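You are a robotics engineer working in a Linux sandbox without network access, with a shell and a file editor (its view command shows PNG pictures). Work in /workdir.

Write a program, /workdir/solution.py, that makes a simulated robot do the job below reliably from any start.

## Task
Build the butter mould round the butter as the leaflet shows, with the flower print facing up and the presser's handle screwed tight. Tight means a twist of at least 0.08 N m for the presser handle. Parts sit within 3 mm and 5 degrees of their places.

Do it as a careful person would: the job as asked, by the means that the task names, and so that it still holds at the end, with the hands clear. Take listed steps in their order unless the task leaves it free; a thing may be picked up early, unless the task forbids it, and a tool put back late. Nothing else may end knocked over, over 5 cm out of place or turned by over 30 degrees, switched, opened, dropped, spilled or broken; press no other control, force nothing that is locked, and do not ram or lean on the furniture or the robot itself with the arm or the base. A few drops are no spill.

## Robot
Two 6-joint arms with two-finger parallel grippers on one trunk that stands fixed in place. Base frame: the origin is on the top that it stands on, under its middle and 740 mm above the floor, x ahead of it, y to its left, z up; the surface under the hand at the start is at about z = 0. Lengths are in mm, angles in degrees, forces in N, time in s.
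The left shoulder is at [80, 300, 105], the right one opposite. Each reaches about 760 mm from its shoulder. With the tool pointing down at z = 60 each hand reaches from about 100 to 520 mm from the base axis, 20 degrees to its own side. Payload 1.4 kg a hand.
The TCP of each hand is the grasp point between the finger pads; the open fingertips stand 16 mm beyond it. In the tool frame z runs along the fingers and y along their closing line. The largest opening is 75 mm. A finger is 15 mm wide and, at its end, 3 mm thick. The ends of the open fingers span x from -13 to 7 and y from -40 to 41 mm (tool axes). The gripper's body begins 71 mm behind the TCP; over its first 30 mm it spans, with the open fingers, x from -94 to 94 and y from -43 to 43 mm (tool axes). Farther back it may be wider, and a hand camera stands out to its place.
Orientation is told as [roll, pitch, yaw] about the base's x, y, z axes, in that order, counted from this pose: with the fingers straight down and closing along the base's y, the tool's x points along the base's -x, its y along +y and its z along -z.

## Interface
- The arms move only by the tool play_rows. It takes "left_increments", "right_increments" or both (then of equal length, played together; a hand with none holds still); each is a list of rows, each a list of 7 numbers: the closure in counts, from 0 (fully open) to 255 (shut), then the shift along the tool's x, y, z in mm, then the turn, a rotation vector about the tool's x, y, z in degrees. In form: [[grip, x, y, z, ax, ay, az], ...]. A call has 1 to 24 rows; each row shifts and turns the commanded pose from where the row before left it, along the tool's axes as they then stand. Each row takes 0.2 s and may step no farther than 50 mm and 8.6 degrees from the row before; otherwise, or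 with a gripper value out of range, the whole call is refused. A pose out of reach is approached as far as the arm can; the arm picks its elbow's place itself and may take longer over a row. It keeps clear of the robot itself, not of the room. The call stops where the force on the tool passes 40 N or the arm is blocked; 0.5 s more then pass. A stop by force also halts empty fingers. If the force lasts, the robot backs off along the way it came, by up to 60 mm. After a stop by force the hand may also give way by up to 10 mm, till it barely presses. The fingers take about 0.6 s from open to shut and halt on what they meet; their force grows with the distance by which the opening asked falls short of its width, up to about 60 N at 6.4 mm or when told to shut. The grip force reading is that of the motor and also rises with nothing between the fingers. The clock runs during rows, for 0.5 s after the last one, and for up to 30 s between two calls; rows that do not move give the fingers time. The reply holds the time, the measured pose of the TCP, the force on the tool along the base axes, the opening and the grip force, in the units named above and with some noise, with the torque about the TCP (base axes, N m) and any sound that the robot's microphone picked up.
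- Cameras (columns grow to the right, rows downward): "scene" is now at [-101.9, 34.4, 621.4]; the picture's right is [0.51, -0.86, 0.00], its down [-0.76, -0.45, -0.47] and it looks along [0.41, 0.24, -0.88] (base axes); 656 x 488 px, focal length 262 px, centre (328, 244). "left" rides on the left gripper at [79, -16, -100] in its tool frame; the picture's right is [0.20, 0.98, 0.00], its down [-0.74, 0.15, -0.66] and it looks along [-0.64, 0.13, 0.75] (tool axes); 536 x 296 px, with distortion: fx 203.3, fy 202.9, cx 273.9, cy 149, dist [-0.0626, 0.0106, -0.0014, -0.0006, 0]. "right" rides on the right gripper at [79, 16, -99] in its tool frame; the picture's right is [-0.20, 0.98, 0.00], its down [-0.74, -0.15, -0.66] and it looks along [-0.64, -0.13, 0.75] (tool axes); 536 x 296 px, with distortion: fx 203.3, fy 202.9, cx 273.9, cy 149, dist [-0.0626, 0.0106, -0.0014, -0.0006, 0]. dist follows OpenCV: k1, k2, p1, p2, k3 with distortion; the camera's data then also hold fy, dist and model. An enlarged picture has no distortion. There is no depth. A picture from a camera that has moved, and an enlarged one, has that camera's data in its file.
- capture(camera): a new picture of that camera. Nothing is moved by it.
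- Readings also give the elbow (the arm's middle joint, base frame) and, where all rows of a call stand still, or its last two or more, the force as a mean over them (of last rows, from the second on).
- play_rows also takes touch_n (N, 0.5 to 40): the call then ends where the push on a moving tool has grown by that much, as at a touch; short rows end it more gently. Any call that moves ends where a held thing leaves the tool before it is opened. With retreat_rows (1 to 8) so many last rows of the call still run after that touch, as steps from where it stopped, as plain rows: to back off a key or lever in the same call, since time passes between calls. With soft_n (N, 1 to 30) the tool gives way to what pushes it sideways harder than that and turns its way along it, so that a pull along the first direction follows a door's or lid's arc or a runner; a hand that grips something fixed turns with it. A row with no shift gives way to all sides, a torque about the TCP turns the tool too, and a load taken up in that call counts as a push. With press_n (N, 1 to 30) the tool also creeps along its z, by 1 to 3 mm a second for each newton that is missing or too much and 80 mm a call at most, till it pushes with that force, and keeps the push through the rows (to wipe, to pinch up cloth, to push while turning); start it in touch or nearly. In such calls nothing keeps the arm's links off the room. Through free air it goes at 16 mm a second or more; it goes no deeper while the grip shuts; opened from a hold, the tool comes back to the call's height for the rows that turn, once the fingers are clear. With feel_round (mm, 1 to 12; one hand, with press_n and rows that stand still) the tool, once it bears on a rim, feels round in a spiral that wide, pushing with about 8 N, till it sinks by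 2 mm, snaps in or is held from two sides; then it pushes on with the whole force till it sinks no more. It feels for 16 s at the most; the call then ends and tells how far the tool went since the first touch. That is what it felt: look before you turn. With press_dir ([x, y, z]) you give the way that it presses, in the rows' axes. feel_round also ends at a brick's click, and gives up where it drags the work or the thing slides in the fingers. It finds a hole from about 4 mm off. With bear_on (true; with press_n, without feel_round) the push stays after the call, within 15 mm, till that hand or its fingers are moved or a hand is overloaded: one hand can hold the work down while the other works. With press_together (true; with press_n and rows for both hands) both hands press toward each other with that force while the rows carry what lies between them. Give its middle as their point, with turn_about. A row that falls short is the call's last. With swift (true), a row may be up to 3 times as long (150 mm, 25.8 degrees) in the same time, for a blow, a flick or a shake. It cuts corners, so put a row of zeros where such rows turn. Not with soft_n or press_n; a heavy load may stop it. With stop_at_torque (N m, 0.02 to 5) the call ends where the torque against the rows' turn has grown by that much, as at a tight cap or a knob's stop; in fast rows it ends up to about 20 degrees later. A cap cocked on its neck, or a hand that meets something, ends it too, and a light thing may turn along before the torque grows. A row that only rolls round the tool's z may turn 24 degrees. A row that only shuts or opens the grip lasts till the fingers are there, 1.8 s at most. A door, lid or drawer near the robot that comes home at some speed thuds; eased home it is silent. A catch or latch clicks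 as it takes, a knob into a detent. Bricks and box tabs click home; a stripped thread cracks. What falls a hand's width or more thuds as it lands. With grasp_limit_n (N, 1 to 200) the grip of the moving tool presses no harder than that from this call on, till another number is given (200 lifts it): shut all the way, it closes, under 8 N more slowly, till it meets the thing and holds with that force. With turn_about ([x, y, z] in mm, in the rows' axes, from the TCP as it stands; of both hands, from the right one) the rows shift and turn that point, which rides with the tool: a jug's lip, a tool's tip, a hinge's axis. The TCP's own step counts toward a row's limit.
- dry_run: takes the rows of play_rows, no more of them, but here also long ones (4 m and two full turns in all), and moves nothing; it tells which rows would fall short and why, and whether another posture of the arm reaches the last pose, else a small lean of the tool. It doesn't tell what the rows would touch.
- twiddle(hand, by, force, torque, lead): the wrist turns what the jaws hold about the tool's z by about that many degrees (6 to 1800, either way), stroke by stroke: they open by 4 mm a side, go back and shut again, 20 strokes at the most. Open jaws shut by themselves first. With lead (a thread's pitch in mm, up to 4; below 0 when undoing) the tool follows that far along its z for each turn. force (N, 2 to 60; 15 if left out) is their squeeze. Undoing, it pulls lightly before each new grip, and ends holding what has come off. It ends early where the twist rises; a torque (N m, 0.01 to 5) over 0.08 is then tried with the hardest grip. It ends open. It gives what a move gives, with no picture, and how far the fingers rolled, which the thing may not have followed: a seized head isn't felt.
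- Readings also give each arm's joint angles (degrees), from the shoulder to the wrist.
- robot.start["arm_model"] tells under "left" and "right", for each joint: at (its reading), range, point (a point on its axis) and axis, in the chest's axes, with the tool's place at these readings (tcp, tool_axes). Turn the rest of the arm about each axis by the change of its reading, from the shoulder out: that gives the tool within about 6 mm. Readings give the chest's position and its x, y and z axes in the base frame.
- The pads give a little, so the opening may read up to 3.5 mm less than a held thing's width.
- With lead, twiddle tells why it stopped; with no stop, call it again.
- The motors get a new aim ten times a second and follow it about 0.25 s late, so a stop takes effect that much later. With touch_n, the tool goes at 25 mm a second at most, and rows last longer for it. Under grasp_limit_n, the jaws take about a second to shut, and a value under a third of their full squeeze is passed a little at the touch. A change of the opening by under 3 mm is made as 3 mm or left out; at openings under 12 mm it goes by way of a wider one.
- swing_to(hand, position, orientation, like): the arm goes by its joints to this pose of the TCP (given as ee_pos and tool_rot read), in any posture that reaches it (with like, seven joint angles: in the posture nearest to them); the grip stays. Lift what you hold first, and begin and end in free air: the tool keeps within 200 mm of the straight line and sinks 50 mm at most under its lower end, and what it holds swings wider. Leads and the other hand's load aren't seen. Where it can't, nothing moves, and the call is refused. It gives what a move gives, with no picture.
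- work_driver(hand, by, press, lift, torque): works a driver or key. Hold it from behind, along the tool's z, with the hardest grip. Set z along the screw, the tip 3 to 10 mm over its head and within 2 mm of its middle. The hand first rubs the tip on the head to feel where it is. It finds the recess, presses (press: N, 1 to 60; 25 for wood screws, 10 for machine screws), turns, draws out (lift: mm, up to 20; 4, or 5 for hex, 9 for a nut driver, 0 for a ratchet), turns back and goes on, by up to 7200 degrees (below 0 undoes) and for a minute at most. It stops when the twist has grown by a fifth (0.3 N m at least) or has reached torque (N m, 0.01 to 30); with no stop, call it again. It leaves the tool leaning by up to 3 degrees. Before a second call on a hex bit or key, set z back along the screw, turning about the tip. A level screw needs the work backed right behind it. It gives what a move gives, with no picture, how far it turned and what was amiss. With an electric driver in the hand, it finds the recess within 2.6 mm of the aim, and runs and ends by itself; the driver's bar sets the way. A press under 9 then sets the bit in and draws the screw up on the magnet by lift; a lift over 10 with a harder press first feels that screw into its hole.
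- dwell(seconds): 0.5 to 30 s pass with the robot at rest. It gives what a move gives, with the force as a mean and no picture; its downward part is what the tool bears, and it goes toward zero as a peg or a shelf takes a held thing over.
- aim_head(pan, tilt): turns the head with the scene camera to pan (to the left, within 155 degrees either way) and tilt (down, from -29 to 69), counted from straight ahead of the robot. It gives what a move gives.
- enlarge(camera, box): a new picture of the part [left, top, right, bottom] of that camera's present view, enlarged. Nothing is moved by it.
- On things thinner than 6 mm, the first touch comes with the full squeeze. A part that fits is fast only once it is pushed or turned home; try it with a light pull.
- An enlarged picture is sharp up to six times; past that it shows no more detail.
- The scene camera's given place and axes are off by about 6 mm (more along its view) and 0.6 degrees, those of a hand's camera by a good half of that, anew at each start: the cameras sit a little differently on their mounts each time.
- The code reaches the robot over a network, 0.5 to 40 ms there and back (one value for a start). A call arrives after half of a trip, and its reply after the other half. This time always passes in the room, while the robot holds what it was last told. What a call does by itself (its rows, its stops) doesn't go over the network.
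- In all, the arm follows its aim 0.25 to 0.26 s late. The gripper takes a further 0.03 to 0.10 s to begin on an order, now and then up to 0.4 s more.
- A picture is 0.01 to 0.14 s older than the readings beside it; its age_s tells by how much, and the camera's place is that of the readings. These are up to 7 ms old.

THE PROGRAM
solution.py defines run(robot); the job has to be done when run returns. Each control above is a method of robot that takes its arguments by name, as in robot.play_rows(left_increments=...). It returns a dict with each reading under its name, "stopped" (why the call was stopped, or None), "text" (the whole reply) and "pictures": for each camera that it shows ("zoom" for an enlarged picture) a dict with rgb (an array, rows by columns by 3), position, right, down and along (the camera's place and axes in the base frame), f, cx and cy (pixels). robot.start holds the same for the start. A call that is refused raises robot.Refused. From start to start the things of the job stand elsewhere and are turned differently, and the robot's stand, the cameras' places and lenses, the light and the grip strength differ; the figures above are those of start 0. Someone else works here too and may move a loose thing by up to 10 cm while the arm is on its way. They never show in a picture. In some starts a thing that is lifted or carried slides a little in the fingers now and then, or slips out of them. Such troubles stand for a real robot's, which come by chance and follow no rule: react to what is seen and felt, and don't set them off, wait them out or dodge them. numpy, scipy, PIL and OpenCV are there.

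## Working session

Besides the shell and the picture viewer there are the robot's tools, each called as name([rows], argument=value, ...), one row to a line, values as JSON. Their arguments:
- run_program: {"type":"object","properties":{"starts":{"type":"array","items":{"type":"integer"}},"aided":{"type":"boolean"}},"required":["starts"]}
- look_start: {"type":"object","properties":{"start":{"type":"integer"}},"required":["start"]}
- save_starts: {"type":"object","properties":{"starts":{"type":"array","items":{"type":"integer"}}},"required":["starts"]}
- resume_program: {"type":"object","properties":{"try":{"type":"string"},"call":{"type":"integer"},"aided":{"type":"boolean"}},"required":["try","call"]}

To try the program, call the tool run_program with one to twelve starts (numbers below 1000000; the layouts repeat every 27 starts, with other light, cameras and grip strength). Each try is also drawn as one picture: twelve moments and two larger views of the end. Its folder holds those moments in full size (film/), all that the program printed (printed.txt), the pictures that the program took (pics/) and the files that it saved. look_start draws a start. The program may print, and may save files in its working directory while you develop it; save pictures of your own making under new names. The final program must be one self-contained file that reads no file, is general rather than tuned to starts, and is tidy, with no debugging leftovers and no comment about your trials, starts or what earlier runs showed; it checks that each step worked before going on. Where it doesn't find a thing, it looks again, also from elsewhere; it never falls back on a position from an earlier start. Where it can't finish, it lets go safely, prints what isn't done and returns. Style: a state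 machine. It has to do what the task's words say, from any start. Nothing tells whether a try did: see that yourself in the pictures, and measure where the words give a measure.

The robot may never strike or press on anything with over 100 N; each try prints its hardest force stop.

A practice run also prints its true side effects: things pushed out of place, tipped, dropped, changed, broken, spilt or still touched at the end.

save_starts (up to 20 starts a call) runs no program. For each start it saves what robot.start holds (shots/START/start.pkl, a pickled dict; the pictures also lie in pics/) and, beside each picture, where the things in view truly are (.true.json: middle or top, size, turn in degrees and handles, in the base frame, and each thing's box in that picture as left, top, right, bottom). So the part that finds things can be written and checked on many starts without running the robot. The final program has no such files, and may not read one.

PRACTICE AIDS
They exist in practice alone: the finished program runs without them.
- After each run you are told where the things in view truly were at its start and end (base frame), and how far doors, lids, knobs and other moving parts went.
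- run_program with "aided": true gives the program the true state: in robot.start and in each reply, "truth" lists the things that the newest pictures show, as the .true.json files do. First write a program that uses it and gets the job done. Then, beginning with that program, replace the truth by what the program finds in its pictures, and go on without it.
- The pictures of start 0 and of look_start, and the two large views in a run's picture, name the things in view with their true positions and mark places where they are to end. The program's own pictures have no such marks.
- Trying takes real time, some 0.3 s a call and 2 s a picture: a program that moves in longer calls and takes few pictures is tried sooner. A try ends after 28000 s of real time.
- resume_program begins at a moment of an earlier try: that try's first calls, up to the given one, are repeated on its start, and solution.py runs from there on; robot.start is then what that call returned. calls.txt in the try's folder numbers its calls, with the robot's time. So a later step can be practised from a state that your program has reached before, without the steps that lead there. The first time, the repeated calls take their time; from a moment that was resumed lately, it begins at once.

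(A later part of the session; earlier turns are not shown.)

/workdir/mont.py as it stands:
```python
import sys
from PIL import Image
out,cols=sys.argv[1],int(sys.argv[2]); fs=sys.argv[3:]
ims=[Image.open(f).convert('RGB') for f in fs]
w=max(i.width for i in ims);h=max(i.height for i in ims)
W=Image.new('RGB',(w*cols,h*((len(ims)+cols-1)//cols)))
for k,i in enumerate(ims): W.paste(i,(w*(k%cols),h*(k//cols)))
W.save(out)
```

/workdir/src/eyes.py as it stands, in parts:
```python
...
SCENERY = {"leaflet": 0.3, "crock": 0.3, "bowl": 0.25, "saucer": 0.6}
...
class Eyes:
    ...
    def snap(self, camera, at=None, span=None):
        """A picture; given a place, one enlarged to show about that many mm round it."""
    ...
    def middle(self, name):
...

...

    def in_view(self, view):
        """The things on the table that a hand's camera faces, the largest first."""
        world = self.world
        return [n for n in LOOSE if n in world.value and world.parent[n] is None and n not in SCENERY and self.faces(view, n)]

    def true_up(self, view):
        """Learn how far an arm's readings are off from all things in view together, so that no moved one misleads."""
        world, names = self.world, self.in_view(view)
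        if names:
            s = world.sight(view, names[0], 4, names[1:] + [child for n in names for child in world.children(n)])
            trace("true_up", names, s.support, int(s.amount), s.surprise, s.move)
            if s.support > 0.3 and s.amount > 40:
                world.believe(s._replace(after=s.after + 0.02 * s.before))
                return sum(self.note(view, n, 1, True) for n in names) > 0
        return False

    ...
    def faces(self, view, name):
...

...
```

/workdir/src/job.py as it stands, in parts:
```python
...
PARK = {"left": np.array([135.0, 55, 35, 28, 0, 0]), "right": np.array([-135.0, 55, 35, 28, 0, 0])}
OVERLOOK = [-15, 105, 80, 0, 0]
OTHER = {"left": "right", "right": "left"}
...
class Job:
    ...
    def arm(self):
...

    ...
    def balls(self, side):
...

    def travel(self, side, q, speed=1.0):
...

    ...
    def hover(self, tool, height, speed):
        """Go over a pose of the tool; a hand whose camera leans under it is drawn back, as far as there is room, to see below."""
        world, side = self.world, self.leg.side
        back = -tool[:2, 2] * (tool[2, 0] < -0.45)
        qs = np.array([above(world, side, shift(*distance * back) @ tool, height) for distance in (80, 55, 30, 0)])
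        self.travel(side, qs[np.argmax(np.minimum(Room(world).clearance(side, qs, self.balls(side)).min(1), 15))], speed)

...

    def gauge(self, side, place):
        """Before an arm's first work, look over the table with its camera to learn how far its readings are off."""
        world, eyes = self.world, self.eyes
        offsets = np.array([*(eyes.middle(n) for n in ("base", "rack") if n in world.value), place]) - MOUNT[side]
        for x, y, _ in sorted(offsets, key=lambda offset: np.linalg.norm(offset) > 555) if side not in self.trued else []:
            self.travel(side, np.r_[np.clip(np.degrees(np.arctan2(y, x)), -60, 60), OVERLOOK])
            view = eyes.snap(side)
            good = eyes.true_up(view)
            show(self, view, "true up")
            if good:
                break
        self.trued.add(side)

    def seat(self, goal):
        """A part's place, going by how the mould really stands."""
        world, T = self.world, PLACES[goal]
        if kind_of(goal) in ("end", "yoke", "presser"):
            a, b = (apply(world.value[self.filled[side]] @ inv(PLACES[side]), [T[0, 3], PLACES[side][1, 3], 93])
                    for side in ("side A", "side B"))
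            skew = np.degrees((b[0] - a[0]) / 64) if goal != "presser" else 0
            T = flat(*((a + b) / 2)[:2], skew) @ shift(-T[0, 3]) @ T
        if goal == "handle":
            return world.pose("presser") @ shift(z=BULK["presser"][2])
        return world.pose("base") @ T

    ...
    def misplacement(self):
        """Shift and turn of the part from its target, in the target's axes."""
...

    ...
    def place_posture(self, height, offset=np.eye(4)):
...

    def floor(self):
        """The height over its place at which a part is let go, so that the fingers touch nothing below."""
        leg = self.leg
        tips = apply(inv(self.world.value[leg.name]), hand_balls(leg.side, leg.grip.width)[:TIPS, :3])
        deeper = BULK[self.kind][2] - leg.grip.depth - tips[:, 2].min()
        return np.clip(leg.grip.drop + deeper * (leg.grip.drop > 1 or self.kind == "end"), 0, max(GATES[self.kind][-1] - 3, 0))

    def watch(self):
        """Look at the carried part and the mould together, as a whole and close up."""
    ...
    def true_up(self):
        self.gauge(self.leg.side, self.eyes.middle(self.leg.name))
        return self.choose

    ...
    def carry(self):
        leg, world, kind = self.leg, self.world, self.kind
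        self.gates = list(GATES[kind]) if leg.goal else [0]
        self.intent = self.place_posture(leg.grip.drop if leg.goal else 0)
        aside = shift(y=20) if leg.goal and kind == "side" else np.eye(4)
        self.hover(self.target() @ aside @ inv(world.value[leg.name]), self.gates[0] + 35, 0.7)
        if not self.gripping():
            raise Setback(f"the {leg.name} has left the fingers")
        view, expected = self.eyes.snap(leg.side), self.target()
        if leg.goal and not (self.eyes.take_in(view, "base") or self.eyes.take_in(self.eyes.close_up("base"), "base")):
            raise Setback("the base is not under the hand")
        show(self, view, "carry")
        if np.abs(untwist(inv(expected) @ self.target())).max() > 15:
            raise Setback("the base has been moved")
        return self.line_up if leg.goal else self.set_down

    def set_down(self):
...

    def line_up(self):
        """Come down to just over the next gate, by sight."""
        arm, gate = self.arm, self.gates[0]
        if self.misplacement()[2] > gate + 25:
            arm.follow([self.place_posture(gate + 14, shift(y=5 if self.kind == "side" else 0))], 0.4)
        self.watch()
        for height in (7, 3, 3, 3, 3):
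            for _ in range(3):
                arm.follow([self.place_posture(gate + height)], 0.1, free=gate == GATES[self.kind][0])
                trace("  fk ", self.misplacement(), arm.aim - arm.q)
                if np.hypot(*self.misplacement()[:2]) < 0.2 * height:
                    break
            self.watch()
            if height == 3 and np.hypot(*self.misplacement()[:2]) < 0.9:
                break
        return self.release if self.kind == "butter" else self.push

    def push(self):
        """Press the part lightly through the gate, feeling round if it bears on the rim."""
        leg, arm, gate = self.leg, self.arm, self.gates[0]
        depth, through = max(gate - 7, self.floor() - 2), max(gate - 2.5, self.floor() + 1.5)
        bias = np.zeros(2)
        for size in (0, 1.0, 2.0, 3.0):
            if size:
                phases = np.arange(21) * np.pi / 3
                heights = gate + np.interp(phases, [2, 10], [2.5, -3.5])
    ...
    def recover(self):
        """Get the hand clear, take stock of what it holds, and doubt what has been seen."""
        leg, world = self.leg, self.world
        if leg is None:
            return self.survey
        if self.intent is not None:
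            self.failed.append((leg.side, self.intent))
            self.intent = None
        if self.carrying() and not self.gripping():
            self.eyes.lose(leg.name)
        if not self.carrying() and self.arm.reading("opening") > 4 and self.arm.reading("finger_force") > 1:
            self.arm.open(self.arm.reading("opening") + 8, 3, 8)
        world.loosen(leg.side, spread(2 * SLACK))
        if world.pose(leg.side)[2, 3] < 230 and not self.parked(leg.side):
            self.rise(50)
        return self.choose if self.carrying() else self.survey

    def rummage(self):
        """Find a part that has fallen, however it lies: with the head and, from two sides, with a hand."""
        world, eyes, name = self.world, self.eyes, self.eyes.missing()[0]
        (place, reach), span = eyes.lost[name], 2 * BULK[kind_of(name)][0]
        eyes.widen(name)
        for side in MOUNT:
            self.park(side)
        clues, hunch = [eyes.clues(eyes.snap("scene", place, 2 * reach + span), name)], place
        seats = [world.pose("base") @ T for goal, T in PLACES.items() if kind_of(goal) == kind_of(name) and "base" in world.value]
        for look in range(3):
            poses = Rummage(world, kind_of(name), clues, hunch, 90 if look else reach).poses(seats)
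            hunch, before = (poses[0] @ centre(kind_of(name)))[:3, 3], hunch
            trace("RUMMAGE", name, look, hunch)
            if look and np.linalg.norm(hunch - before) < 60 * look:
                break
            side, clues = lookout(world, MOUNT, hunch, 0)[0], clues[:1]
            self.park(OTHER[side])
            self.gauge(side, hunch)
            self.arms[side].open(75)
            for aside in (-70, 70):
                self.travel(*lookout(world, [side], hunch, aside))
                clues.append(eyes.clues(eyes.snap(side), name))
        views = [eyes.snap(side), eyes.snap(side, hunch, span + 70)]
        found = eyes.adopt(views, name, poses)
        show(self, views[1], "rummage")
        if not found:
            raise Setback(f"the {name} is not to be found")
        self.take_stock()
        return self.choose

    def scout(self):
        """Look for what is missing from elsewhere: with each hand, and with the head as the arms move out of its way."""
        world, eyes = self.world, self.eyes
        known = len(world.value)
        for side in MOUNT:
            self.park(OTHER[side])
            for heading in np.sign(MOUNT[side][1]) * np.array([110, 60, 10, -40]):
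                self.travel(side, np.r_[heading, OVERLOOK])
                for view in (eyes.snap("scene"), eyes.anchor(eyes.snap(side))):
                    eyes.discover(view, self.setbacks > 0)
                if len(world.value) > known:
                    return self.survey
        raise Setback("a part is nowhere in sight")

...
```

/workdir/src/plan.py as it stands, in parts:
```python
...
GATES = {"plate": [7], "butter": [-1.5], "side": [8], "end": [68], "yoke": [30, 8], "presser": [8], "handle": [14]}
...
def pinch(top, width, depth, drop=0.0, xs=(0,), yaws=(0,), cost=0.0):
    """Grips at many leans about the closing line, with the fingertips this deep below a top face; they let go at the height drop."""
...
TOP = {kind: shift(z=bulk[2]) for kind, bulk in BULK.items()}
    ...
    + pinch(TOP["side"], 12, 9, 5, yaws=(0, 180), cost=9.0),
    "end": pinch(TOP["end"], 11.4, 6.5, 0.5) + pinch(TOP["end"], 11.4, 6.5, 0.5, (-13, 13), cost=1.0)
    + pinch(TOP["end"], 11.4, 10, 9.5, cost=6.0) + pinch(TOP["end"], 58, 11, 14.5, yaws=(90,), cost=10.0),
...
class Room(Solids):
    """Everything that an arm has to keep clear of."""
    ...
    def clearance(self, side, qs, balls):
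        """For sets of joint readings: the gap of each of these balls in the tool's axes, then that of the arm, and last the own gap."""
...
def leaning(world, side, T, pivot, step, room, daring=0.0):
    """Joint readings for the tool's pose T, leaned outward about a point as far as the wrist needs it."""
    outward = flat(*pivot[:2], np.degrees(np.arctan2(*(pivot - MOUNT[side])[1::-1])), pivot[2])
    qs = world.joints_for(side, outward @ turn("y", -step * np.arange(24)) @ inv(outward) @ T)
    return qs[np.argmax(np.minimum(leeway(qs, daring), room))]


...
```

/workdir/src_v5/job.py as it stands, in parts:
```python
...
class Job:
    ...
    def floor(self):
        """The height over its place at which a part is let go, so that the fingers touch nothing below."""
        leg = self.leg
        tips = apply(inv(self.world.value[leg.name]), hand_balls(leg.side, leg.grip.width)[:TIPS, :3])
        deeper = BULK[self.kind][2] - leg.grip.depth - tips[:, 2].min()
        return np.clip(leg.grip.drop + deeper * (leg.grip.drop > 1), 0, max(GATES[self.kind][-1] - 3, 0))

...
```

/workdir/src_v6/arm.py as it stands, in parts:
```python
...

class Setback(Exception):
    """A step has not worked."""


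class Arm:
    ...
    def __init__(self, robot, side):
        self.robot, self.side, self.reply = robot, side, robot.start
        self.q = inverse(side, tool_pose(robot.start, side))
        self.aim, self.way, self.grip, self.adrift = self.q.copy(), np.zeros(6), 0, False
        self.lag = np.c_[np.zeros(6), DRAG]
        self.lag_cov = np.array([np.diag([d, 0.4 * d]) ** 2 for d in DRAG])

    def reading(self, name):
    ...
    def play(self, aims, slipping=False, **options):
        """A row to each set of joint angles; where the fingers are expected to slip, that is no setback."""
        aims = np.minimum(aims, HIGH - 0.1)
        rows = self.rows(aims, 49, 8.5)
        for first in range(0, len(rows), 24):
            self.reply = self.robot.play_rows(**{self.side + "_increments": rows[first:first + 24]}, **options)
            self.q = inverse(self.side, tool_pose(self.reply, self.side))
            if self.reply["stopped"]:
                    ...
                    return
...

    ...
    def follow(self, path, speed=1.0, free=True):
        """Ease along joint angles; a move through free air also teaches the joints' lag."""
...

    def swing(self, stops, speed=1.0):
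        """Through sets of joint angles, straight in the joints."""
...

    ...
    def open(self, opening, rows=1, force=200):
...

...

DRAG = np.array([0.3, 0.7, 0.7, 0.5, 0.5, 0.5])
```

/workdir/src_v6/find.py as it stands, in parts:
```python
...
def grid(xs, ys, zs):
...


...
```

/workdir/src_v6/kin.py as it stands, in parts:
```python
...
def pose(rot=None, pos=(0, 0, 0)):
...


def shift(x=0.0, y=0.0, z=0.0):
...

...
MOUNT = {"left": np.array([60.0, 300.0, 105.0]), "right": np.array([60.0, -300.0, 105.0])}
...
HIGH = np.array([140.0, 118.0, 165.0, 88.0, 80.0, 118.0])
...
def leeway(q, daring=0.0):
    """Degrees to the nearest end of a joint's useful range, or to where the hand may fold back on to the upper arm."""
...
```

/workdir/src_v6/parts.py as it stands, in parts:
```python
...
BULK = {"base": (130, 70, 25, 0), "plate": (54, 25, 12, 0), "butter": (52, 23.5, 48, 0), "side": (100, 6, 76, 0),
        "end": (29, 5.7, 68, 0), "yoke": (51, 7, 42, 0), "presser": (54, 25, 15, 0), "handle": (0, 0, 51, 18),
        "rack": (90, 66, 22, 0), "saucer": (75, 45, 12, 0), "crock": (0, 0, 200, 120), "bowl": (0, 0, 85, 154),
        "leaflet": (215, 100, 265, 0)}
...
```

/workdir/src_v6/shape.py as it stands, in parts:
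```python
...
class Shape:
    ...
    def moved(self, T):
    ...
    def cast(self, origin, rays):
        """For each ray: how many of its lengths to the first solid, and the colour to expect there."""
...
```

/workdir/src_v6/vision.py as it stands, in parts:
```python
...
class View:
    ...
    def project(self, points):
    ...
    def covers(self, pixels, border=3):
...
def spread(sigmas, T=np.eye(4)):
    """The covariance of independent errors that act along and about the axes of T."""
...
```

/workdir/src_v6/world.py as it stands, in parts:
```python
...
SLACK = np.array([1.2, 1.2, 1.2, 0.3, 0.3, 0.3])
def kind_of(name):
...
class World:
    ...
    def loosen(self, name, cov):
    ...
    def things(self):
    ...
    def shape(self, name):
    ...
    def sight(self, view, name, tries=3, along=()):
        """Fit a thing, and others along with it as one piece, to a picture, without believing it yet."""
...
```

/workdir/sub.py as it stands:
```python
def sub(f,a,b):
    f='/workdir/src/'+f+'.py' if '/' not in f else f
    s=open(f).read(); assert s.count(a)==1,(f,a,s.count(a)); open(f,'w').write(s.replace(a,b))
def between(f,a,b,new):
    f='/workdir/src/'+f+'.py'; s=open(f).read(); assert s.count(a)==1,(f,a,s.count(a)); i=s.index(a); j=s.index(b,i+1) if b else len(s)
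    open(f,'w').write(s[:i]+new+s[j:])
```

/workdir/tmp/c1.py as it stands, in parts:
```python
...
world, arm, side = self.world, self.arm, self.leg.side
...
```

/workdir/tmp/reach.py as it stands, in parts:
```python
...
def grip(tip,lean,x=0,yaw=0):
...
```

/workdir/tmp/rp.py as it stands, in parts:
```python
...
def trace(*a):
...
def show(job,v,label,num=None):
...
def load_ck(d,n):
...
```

```bash
cd /workdir; grep -v "note\|mishap" runs/041_start146/log.txt | awk '$1>=28 && $1<=52' | sed 's/  */ /g' | cut -c1-100 | head -20; ls runs/041_start146/pics | grep png | sed -n '20,45p' | tr '\n' ' '; cat src/find.py | sed -n 1,125p
```

```text
 29 37 travel left [ 60. -15. 105. 80. 0. 0.] 1
 32 39 travel left [ 10. -15. 105. 80. 0. 0.] 1
 35 42 travel left [-40. -15. 105. 80. 0. 0.] 1
 38 44 travel left [135. 55. 35. 28. 0. 0.] 1
 40 54 travel right [-110. -15. 105. 80. 0. 0.] 1
 43 57 travel right [-60. -15. 105. 80. 0. 0.] 1
 46 60 travel right [-10. -15. 105. 80. 0. 0.] 1
 49 62 travel right [ 40. -15. 105. 80. 0. 0.] 1
 52 65 SETBACK a part is nowhere in sight
 52 65 == recover 
 52 65 == survey 
 52 65 travel right [-135. 55. 35. 28. 0. 0.] 1
033_scene.png 034_left.png 036_scene.png 037_left.png 039_scene.png 040_left.png 042_scene.png 043_left.png 049_scene.png 050_right.png 052_scene.png 053_right.png 055_scene.png 056_right.png 058_scene.png 059_right.png 063_scene.png 064_zoom.png 065_zoom.png 066_zoom.png 067_zoom.png 068_zoom.png 069_zoom.png 070_zoom.png 071_zoom.png 072_zoom.png 

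# ---------------------------------------------------------------- spotting things by their colour

def grid(xs, ys, zs):
    return np.stack(np.meshgrid(xs, ys, zs, indexing="ij"), -1).reshape(-1, 3).astype(float)


def colour_maps(view):
    """How much each pixel looks like each material, judged against the colour of the table."""
    logs = np.log(cv2.GaussianBlur(view.rgb.astype(np.float32), (0, 0), 0.7) + 8)
    pixels = view.project(grid(np.arange(50, 560, 10), np.arange(-600, 600, 10), [0]))
    seen = lookup(logs, pixels[view.covers(pixels)][None])[0] if view.covers(pixels).sum() > 50 else logs[::8, ::8].reshape(-1, 3)
    plain = seen.mean(1) + 2 * (seen[:, 0] - seen[:, 2])
    logs -= np.median(seen[plain <= np.percentile(plain, 70)], 0)
    bright, red = logs.mean(2), logs[..., 0] - logs[..., 2]
    green = logs[..., 1] - (logs[..., 0] + logs[..., 2]) / 2

    def over(value, limit, width):
        return np.clip(0.5 + (value - limit) / width, 0, 1)

    warm, light = over(red, 0.25, 0.2), over(bright, 0.5, 0.3)
    yellow = warm * over(green, 0.12, 0.06) * over(bright, 0.3, 0.3)
    return {"table": (1 - warm) * (1 - light), "wood": warm * (1 - yellow), "yellow": yellow,
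            "pale": warm * over(bright, 0.4, 0.3), "dark": warm * (1 - light),
            "white": (1 - warm) * light, "light": over(bright, 0.35, 0.3), "clay": warm * (1 - over(green, 0.0, 0.08))}


Outline = namedtuple("Outline", "colour inside foot top normals yaws step")


def boxy(colour, x, y, z, step, inside=None):
    """Points within a box of these half widths and height, and points just clear of its lower and upper rim."""
    u, v = np.linspace(-0.85, 0.85, 6), np.linspace(-0.7, 0.7, 3)
    normals = np.array([(0, s, 0) for s in (-1, 1) for _ in u] + [(s, 0, 0) for s in (-1, 1) for _ in v], float)
    rim = np.r_[grid(u * x, [-y], [0]), grid(u * x, [y], [0]), grid([-x, x], v * y, [0])] + normals * (4 + step / 2)
    if inside is None:
        inside = grid(u * x, v * y, [0.1 * z, 0.9 * z])
    return Outline(colour, inside, rim, rim + z * UP, normals, np.arange(0, 180, min(np.degrees(step / x), 15)), step)


def potty(colour, foot, top, z):
    ring = np.c_[circle(0, 0, 1), np.zeros(16)]
    inside = np.r_[ring * 0.9 * foot, ring * 0.9 * top + z * UP, ring * 0.45 * (foot + top) + z / 2 * UP]
    return Outline(colour, inside, ring * (foot + 15), ring * (top + 15) + z * UP, ring, [0], 10)


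def sheet():
    face = grid(np.linspace(-195, 195, 9), [0], [8, 20, 120, 240])
    face[:, 1] = 96 - 0.51 * face[:, 2]
    rim = np.r_[grid(np.linspace(-195, 195, 9), [110], [0]), grid([-228, 228], [94, 85], [8])]
    return Outline("white", face, rim, rim, 0 * rim, np.arange(45, 136, 3), 12)


def outline(kind, rest):
    """What to look for where a thing rests this way."""
    if kind in OUTLINES and (rest[2, 2] > 0.9) != (kind == "handle"):
        return OUTLINES[kind]
    x, y, z = np.ptp(apply(rest, corners(kind)), axis=0)
    return boxy("dark" if kind in ("yoke", "handle") else "yellow" if kind == "butter" else "wood", x / 2, y / 2, z, 6)


OUTLINES = {
    "leaflet": sheet(), "crock": potty("clay", 80, 100, 193), "bowl": potty("light", 80, 150, 85),
    "base": boxy("wood", 130, 70, 25, 12), "rack": boxy("wood", 97, 58, 80, 12),
    "butter": boxy("yellow", 52, 23.5, 48, 7), "saucer": boxy("white", 75, 45, 10, 9),
    "plate": boxy("pale", 54, 25, 12, 7), "presser": boxy("pale", 54, 25, 15, 7),
    "yoke": boxy("dark", 51, 7, 42, 5, np.r_[grid(np.linspace(-45, 45, 8), [0], [27, 38]), grid([-45, 45], [0], [6, 16])]),
    "handle": boxy("dark", 24, 16, 32, 5, grid([-18, -6, 6, 18], [-9, 0, 9], [17])),
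}


def spot(kind, o, view, hidden, most, possible):
    """The likeliest places of an outline on the table, with scores; pixels that known things cover count for little."""
    maps = view.maps
    own, free = maps[o.colour] * (1 - hidden), np.maximum(maps["table"], 0.8 * hidden)
    if kind == "crock":
        free = 1 - own
    own = np.maximum(own, 0.35 * hidden)
    places = grid(np.arange(-110, 780, o.step), np.arange(-900, 900, o.step), [0])
    places = places[possible(places)]
    pixels = view.project(places + o.inside[:, 2].mean() * UP)
    places = places[view.covers(pixels) & (cv2.blur(own, (7, 7))[tuple(np.clip(pixels, 0, view.size - 1).astype(int).T[::-1])] > 0.4)]
    if not len(places):
        return []

    def scores(places, yaw):
        R = turn("z", yaw)[:3, :3]
        facing = (view.T[:3, 3] - places) @ (o.normals @ R.T).T > (o.foot * o.normals).sum(1)
        rim = places[:, None] + np.where(facing[..., None], o.foot @ R.T, o.top @ R.T)
        within = lookup(own, view.project(places[:, None] + o.inside @ R.T)).mean(1)
        return within * within * lookup(free, view.project(rim)).mean(1)

    table = np.array([np.concatenate([scores(part, yaw) for part in np.array_split(places, len(places) // 8000 + 1)])
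                      for yaw in o.yaws])
    found = []
    while len(found) < most and table.max() > 0.12:
        k, i = np.unravel_index(table.argmax(), table.shape)
        found.append((float(table[k, i]), flat(*places[i, :2], o.yaws[k])))
        table[:, np.linalg.norm(places - places[i], axis=1) < max(3 * o.step, 25)] = 0
    return found


def table_top(view, hidden):
    """A mask of the table's top with all that stands within its outline."""
    bare = cv2.morphologyEx(np.uint8(view.maps["table"] - hidden > 0.9), cv2.MORPH_OPEN, np.ones((7, 7), np.uint8))
    _, labels, stats, _ = cv2.connectedComponentsWithStats(bare)
    areas = np.r_[0, stats[1:, cv2.CC_STAT_AREA]]
    hull = cv2.convexHull(np.argwhere(areas[labels] >= 0.1 * areas.max())[:, ::-1].astype(np.int32))
    return cv2.fillConvexPoly(np.zeros(bare.shape, np.float32), hull, 1.0)


def cover(view, corners, grow=1):
    """A mask of the pixels within the hulls of these sets of points."""
    mask = np.zeros(view.rgb.shape[:2], np.float32)
    for points in corners:
        if (apply(inv(view.T), points)[:, 2] > 5).all():
            hull = cv2.convexHull(np.clip(view.project(points), -3000, 3000).round().astype(np.int32))
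            cv2.fillConvexPoly(mask, hull, 1.0)
    return cv2.dilate(mask, np.ones((2 * grow + 1,) * 2, np.uint8))
```

```bash
cd /workdir; P=runs/041_start146/pics; python3 mont.py tmp/a.png 3 $P/063_scene.png $P/052_scene.png $P/058_scene.png $P/050_right.png $P/053_right.png $P/056_right.png
```

```text
(no output)
```

View /workdir/tmp/a.png

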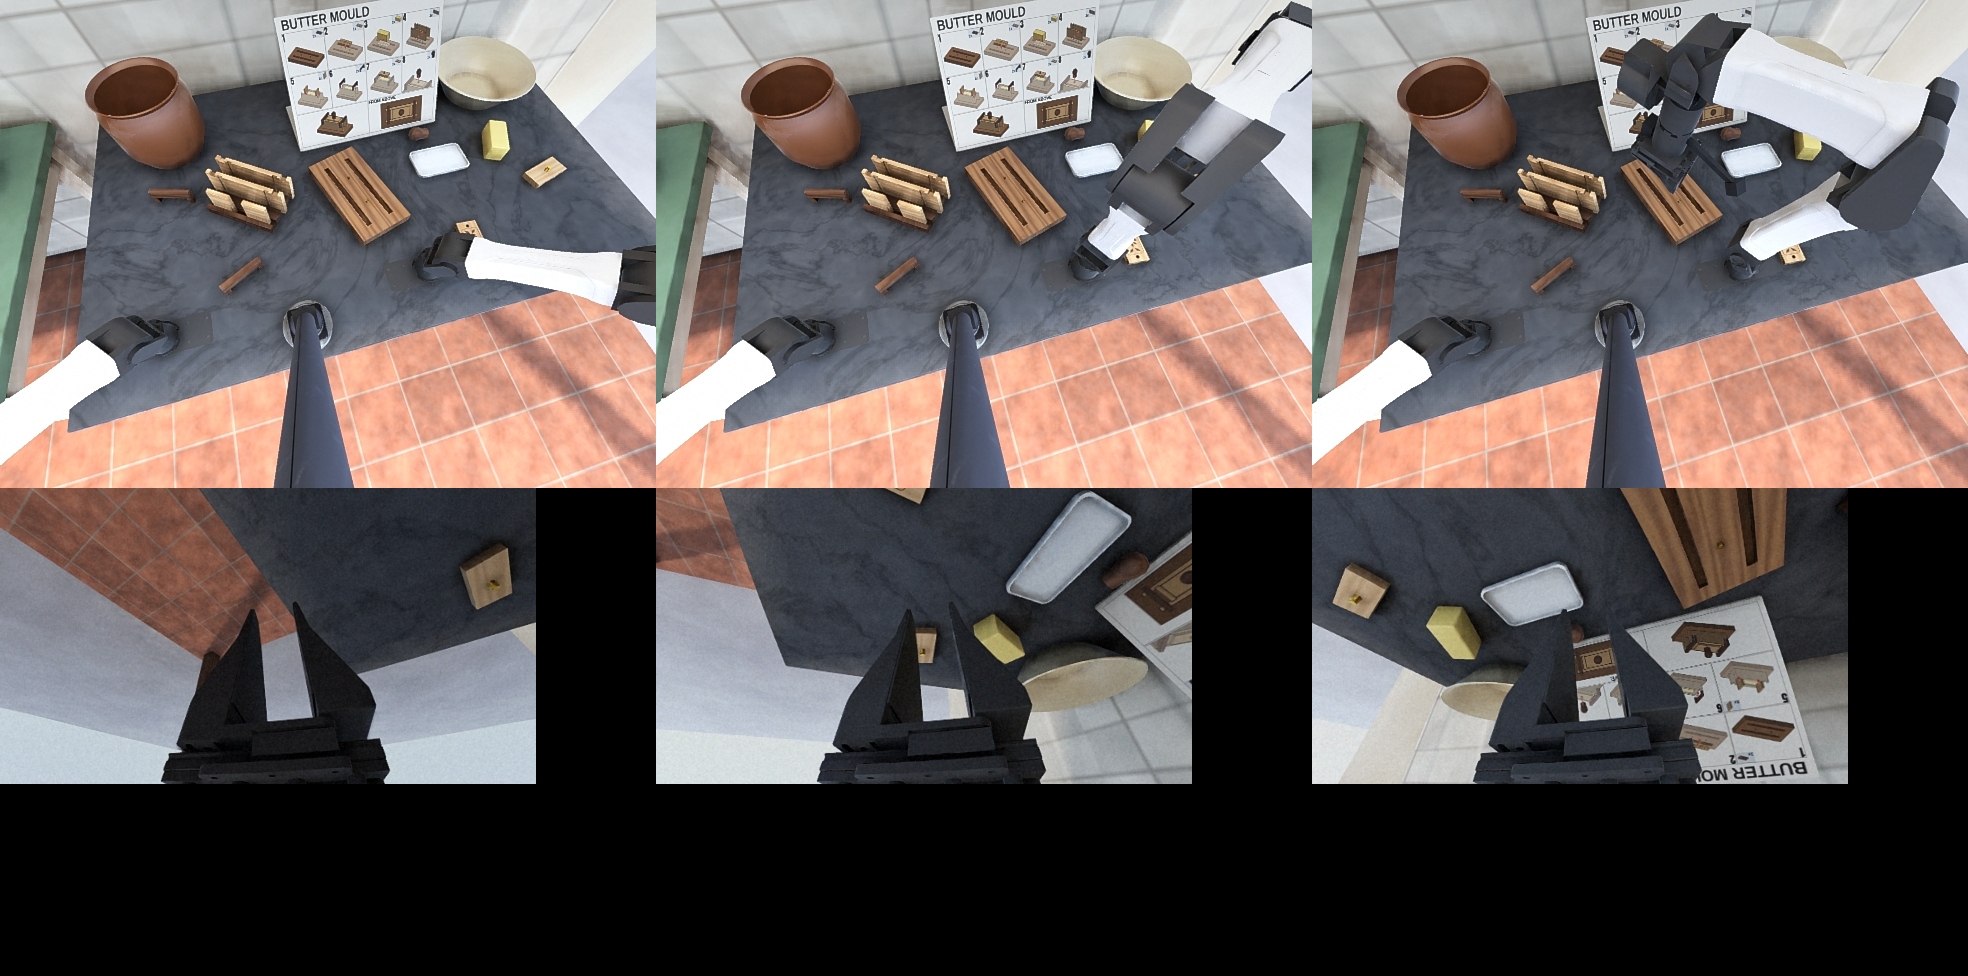

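```bash
cd /workdir; cp -r src src_v7; python3 - <<'E'
from sub import *
sub('plan','''pinch(TOP["end"], 11.4, 6.5, 0.5) + pinch(TOP["end"], 11.4, 6.5, 0.5, (-13, 13), cost=1.0)''','''pinch(TOP["end"], 11.4, 6.5, 3) + pinch(TOP["end"], 11.4, 6.5, 3, (-13, 13), cost=1.0)''')
sub('job','''deeper * (leg.grip.drop > 1 or self.kind == "end")''','''deeper * (leg.grip.drop > 1)''')
sub('arm','''aims = np.minimum(aims, HIGH - 0.1)''','''aims = np.clip(aims, 0.1 - HIGH, HIGH - 0.1)''')
sub('arm','''        self.lag = np.c_[np.zeros(6), DRAG]
        self.lag_cov = np.array([np.diag([d, 0.4 * d]) ** 2 for d in DRAG])
''','''        self.lag, self.lag_cov = np.c_[np.zeros(6), DRAG], LAG_DOUBT.copy()
''')
sub('arm','''    def swing(self, stops''','''    def unlearn(self):
        """Doubt the lag again, as a move that met something has taught it wrongly."""
        self.lag[:, 1], self.lag_cov = np.minimum(self.lag[:, 1], DRAG), LAG_DOUBT.copy()

    def swing(self, stops''')
sub('arm','''

DRAG = np.array([0.3, 0.7, 0.7, 0.5, 0.5, 0.5])
''','')
sub('arm','''class Setback(Exception):''','''DRAG = np.array([0.3, 0.7, 0.7, 0.5, 0.5, 0.5])
LAG_DOUBT = np.array([np.diag([d, 0.4 * d]) ** 2 for d in DRAG])


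class Setback(Exception):''')
sub('plan','''    return qs[np.argmax(np.minimum(leeway(qs, daring), room))]''','''    return np.clip(qs[np.argmax(np.minimum(leeway(qs, daring), room))], 0.5 - HIGH, HIGH - 0.5)''')
sub('job','''        self.travel(side, qs[np.argmax(np.minimum(Room(world).clearance(side, qs, self.balls(side)).min(1), 15))], speed)''','''        room = np.minimum(Room(world).clearance(side, qs, self.balls(side)).min(1), 15)
        self.travel(side, qs[np.argmax(room + 10 * np.minimum(np.r_[leeway(qs[:-1]), 2], 2))], speed)''')
sub('job','''        world.loosen(leg.side, spread(2 * SLACK))
''','''        world.loosen(leg.side, spread(2 * SLACK))
        self.arm.unlearn()
''')
between('job','    def gauge(','    def seat(','''    def gauge(self, side):
        """Before an arm's first work, look over the table with its camera to learn how far its readings are off."""
        eyes = self.eyes
        offsets = [eyes.middle(name) - MOUNT[side] for name in eyes.landmarks() if side not in self.trued]
        for x, y, _ in sorted(offsets, key=lambda offset: not 240 < np.linalg.norm(offset) < 555)[:4]:
            self.travel(side, np.r_[np.clip(np.degrees(np.arctan2(y, x)), -60, 60), OVERLOOK, 0])
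            view = eyes.snap(side)
            good = eyes.true_up(view)
            show(self, view, "true up")
            if good:
                break
        self.trued.add(side)

''')
sub('job','OVERLOOK = [-15, 105, 80, 0, 0]','OVERLOOK = [-15, 105, 80, 0]')
sub('job','self.gauge(self.leg.side, self.eyes.middle(self.leg.name))','self.gauge(self.leg.side)')
sub('job','self.gauge(side, hunch)','self.gauge(side)')
sub('job','''self.travel(side, np.r_[heading, OVERLOOK])''','''self.travel(side, np.r_[heading, OVERLOOK, (75, 0, -75)[self.setbacks % 3]])''')
between('eyes','    def in_view(','    def true_up(','''    def landmarks(self):
        """The things on the table whose shapes are known well, the largest first."""
        names = [n for n in self.world.things() if self.world.parent[n] is None and n not in SCENERY]
        return sorted(names, key=lambda n: -sum(BULK[kind_of(n)]))

    def in_view(self, view):
        return [n for n in self.landmarks() if self.faces(view, n)]

''')
sub('job','''        return self.line_up if leg.goal else self.set_down
''','''        if not leg.goal:
            return self.set_down
        self.descend(14, 0.4)
        return self.line_up
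''')
between('job','    def line_up(','    def push(','''    def line_up(self):
        """Come down to just over the next gate, by sight."""
        self.watch()
        for height in (7, 3, 3, 3, 3):
            for _ in range(3):
                if self.descend(height, 0.1) < 0.2 * height:
                    break
            self.watch()
            if height == 3 and np.hypot(*self.misplacement()[:2]) < 0.9:
                break
        return self.release if self.kind == "butter" else self.push

''')
sub('job','''    def floor(self):''','''    def descend(self, height, speed):
        """Go to this height over the next gate, a side board at a slant that keeps it off the butter; tells how far aside it ends."""
        gate, aside = self.gates[0], (height - 3) * (self.kind == "side")
        self.arm.follow([self.place_posture(gate + height, shift(y=aside))], speed, free=gate == GATES[self.kind][0])
        trace("  fk ", self.misplacement(), self.arm.aim - self.arm.q)
        return np.hypot(*self.misplacement()[:2] - [0, aside])

    def floor(self):''')
E
cat > tmp/c11.py <<'E'
exec(open('/workdir/tmp/rp.py').read().split("if __name__")[0])
job=load_ck('runs/041_start146',52); w=job.world; side='right'
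lens=job.eyes.lens[side]
P=grid(np.arange(-50,600,50),np.arange(-850,251,50),[5])
for roll in (75,0,-75):
    n=np.zeros(len(P),int)
    for h in (-110,-60,-10,40):
        job.arms[side].q=np.r_[h,OVERLOOK,roll].astype(float); lens.T=w.pose(side+' camera'); eye=lens.T[:3,3]
        free=w.shape(side).moved(w.pose(side)).cast(eye,P-eye)[0]>0.99
        n+=lens.covers(lens.project(P),25)&free&(np.linalg.norm(P-eye,axis=1)<560)
    print(roll,leeway(job.arms[side].q)); print('\n'.join(''.join('.1234'[v] for v in r) for r in n.reshape(13,-1)))
E
python3 tmp/c11.py | paste - - - - - - - - - - - - - - | tr '\t' '\n' | pr -3 -t -w 90
```

```text
75 8.0			      0 8.0			    -75 8.0
.12211233322111........	      11122221...............	    11111111......111111...
...12223333211.........	      22222221...............	    111.11111....111111....
....121333441..........	      2222222................	    ...11.11111..11111.....
11...223333321.........	      22222221..........11...	    ...11.11122.222222.....
11111.333332111........	      11222211........1111111	    .22211222222122221..11.
1111112332221111.......	      11113222......111111111	    1221112222222222212111.
11111122122211111......	      .2222122211..1111111111	    1121112122222322221....
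111222122222.11111.....	      .121122221122111111111.	    11111122232222322......
1111111..111111111.....	      .111222222222222111111.	    11111.22232211211111...
111....111121.11111....	      ...22222231222211...1..	    11111.1111122211111111.
......1111221.111111...	      ...222221212222121.....	    ..11..121111111221111..
....11111222..1111111..	      ...1221132122221111....	    ......122111..1221111..
.....1111111..1111111..	      .....1112212222112.....	    ......111111...11111...
```

```bash
cd /workdir; ls; wc -l src/*.py
```

```text
build.py
dev.py
dump.py
f.sh
fake.py
lg.sh
measure.py
mont.py
ov.py
pics
runs
shots
sm.sh
solution.py
src
src_v3
src_v4
src_v5
src_v6
src_v7
start0
sub.py
tmp
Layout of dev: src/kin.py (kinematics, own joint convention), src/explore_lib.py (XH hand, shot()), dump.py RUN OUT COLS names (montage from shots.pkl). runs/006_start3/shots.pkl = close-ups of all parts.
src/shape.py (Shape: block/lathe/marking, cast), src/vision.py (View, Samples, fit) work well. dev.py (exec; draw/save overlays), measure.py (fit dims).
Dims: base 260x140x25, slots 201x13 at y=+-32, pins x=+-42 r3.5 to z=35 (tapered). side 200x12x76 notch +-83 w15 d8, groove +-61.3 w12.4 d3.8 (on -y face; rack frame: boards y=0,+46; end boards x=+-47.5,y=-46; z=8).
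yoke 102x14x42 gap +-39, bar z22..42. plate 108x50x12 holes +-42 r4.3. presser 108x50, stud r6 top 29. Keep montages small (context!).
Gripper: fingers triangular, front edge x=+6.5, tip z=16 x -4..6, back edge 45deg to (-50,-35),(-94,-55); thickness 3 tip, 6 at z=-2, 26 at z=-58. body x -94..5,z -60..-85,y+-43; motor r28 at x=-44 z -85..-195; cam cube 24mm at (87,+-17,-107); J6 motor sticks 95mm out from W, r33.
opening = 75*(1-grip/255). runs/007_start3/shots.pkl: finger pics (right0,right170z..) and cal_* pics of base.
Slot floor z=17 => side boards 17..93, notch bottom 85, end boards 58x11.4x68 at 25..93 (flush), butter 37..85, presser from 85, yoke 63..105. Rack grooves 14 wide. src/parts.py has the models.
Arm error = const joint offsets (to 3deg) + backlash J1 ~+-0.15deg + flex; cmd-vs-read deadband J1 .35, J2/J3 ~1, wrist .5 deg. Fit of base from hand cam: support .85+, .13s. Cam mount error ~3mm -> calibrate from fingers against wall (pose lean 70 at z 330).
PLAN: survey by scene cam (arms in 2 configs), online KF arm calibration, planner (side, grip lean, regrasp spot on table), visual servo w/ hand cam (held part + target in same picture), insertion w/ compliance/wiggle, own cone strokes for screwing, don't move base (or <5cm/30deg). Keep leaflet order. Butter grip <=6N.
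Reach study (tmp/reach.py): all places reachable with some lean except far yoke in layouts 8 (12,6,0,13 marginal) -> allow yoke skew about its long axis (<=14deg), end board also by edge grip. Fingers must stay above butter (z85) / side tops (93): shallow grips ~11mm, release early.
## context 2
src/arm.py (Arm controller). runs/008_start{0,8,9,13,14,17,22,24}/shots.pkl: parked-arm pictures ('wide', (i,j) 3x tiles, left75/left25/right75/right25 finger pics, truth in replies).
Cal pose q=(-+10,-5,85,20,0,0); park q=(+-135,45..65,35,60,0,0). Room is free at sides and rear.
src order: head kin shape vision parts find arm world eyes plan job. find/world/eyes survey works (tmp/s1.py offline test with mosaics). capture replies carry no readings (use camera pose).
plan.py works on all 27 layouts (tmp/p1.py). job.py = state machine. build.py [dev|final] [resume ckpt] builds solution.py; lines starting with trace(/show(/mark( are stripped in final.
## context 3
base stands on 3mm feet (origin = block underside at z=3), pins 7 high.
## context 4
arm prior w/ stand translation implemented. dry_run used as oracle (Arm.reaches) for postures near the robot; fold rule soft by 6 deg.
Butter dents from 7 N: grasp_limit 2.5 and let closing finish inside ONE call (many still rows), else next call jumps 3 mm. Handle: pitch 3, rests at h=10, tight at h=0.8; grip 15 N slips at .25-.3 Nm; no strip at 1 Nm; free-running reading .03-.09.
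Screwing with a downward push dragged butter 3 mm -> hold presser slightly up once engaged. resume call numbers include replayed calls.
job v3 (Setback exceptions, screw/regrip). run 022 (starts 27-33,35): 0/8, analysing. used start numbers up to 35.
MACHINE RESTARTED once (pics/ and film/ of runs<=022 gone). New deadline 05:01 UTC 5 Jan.
022 findings: butter crushed by grasp_limit closing (use position control instead); note_slid accepted wild fits at low support; check too strict; side boards knocked out (27, 32).
   132 src/arm.py
    49 src/explore_lib.py
   387 src/eyes.py
   120 src/find.py
    86 src/harness.py
     6 src/head.py
   565 src/job.py
   116 src/kin.py
    96 src/parts.py
   376 src/plan.py
   138 src/rummage.py
   181 src/shape.py
   194 src/vision.py
   148 src/world.py
    40 src/x1.py
    40 src/x2.py
    22 src/x3.py
  2696 total
```

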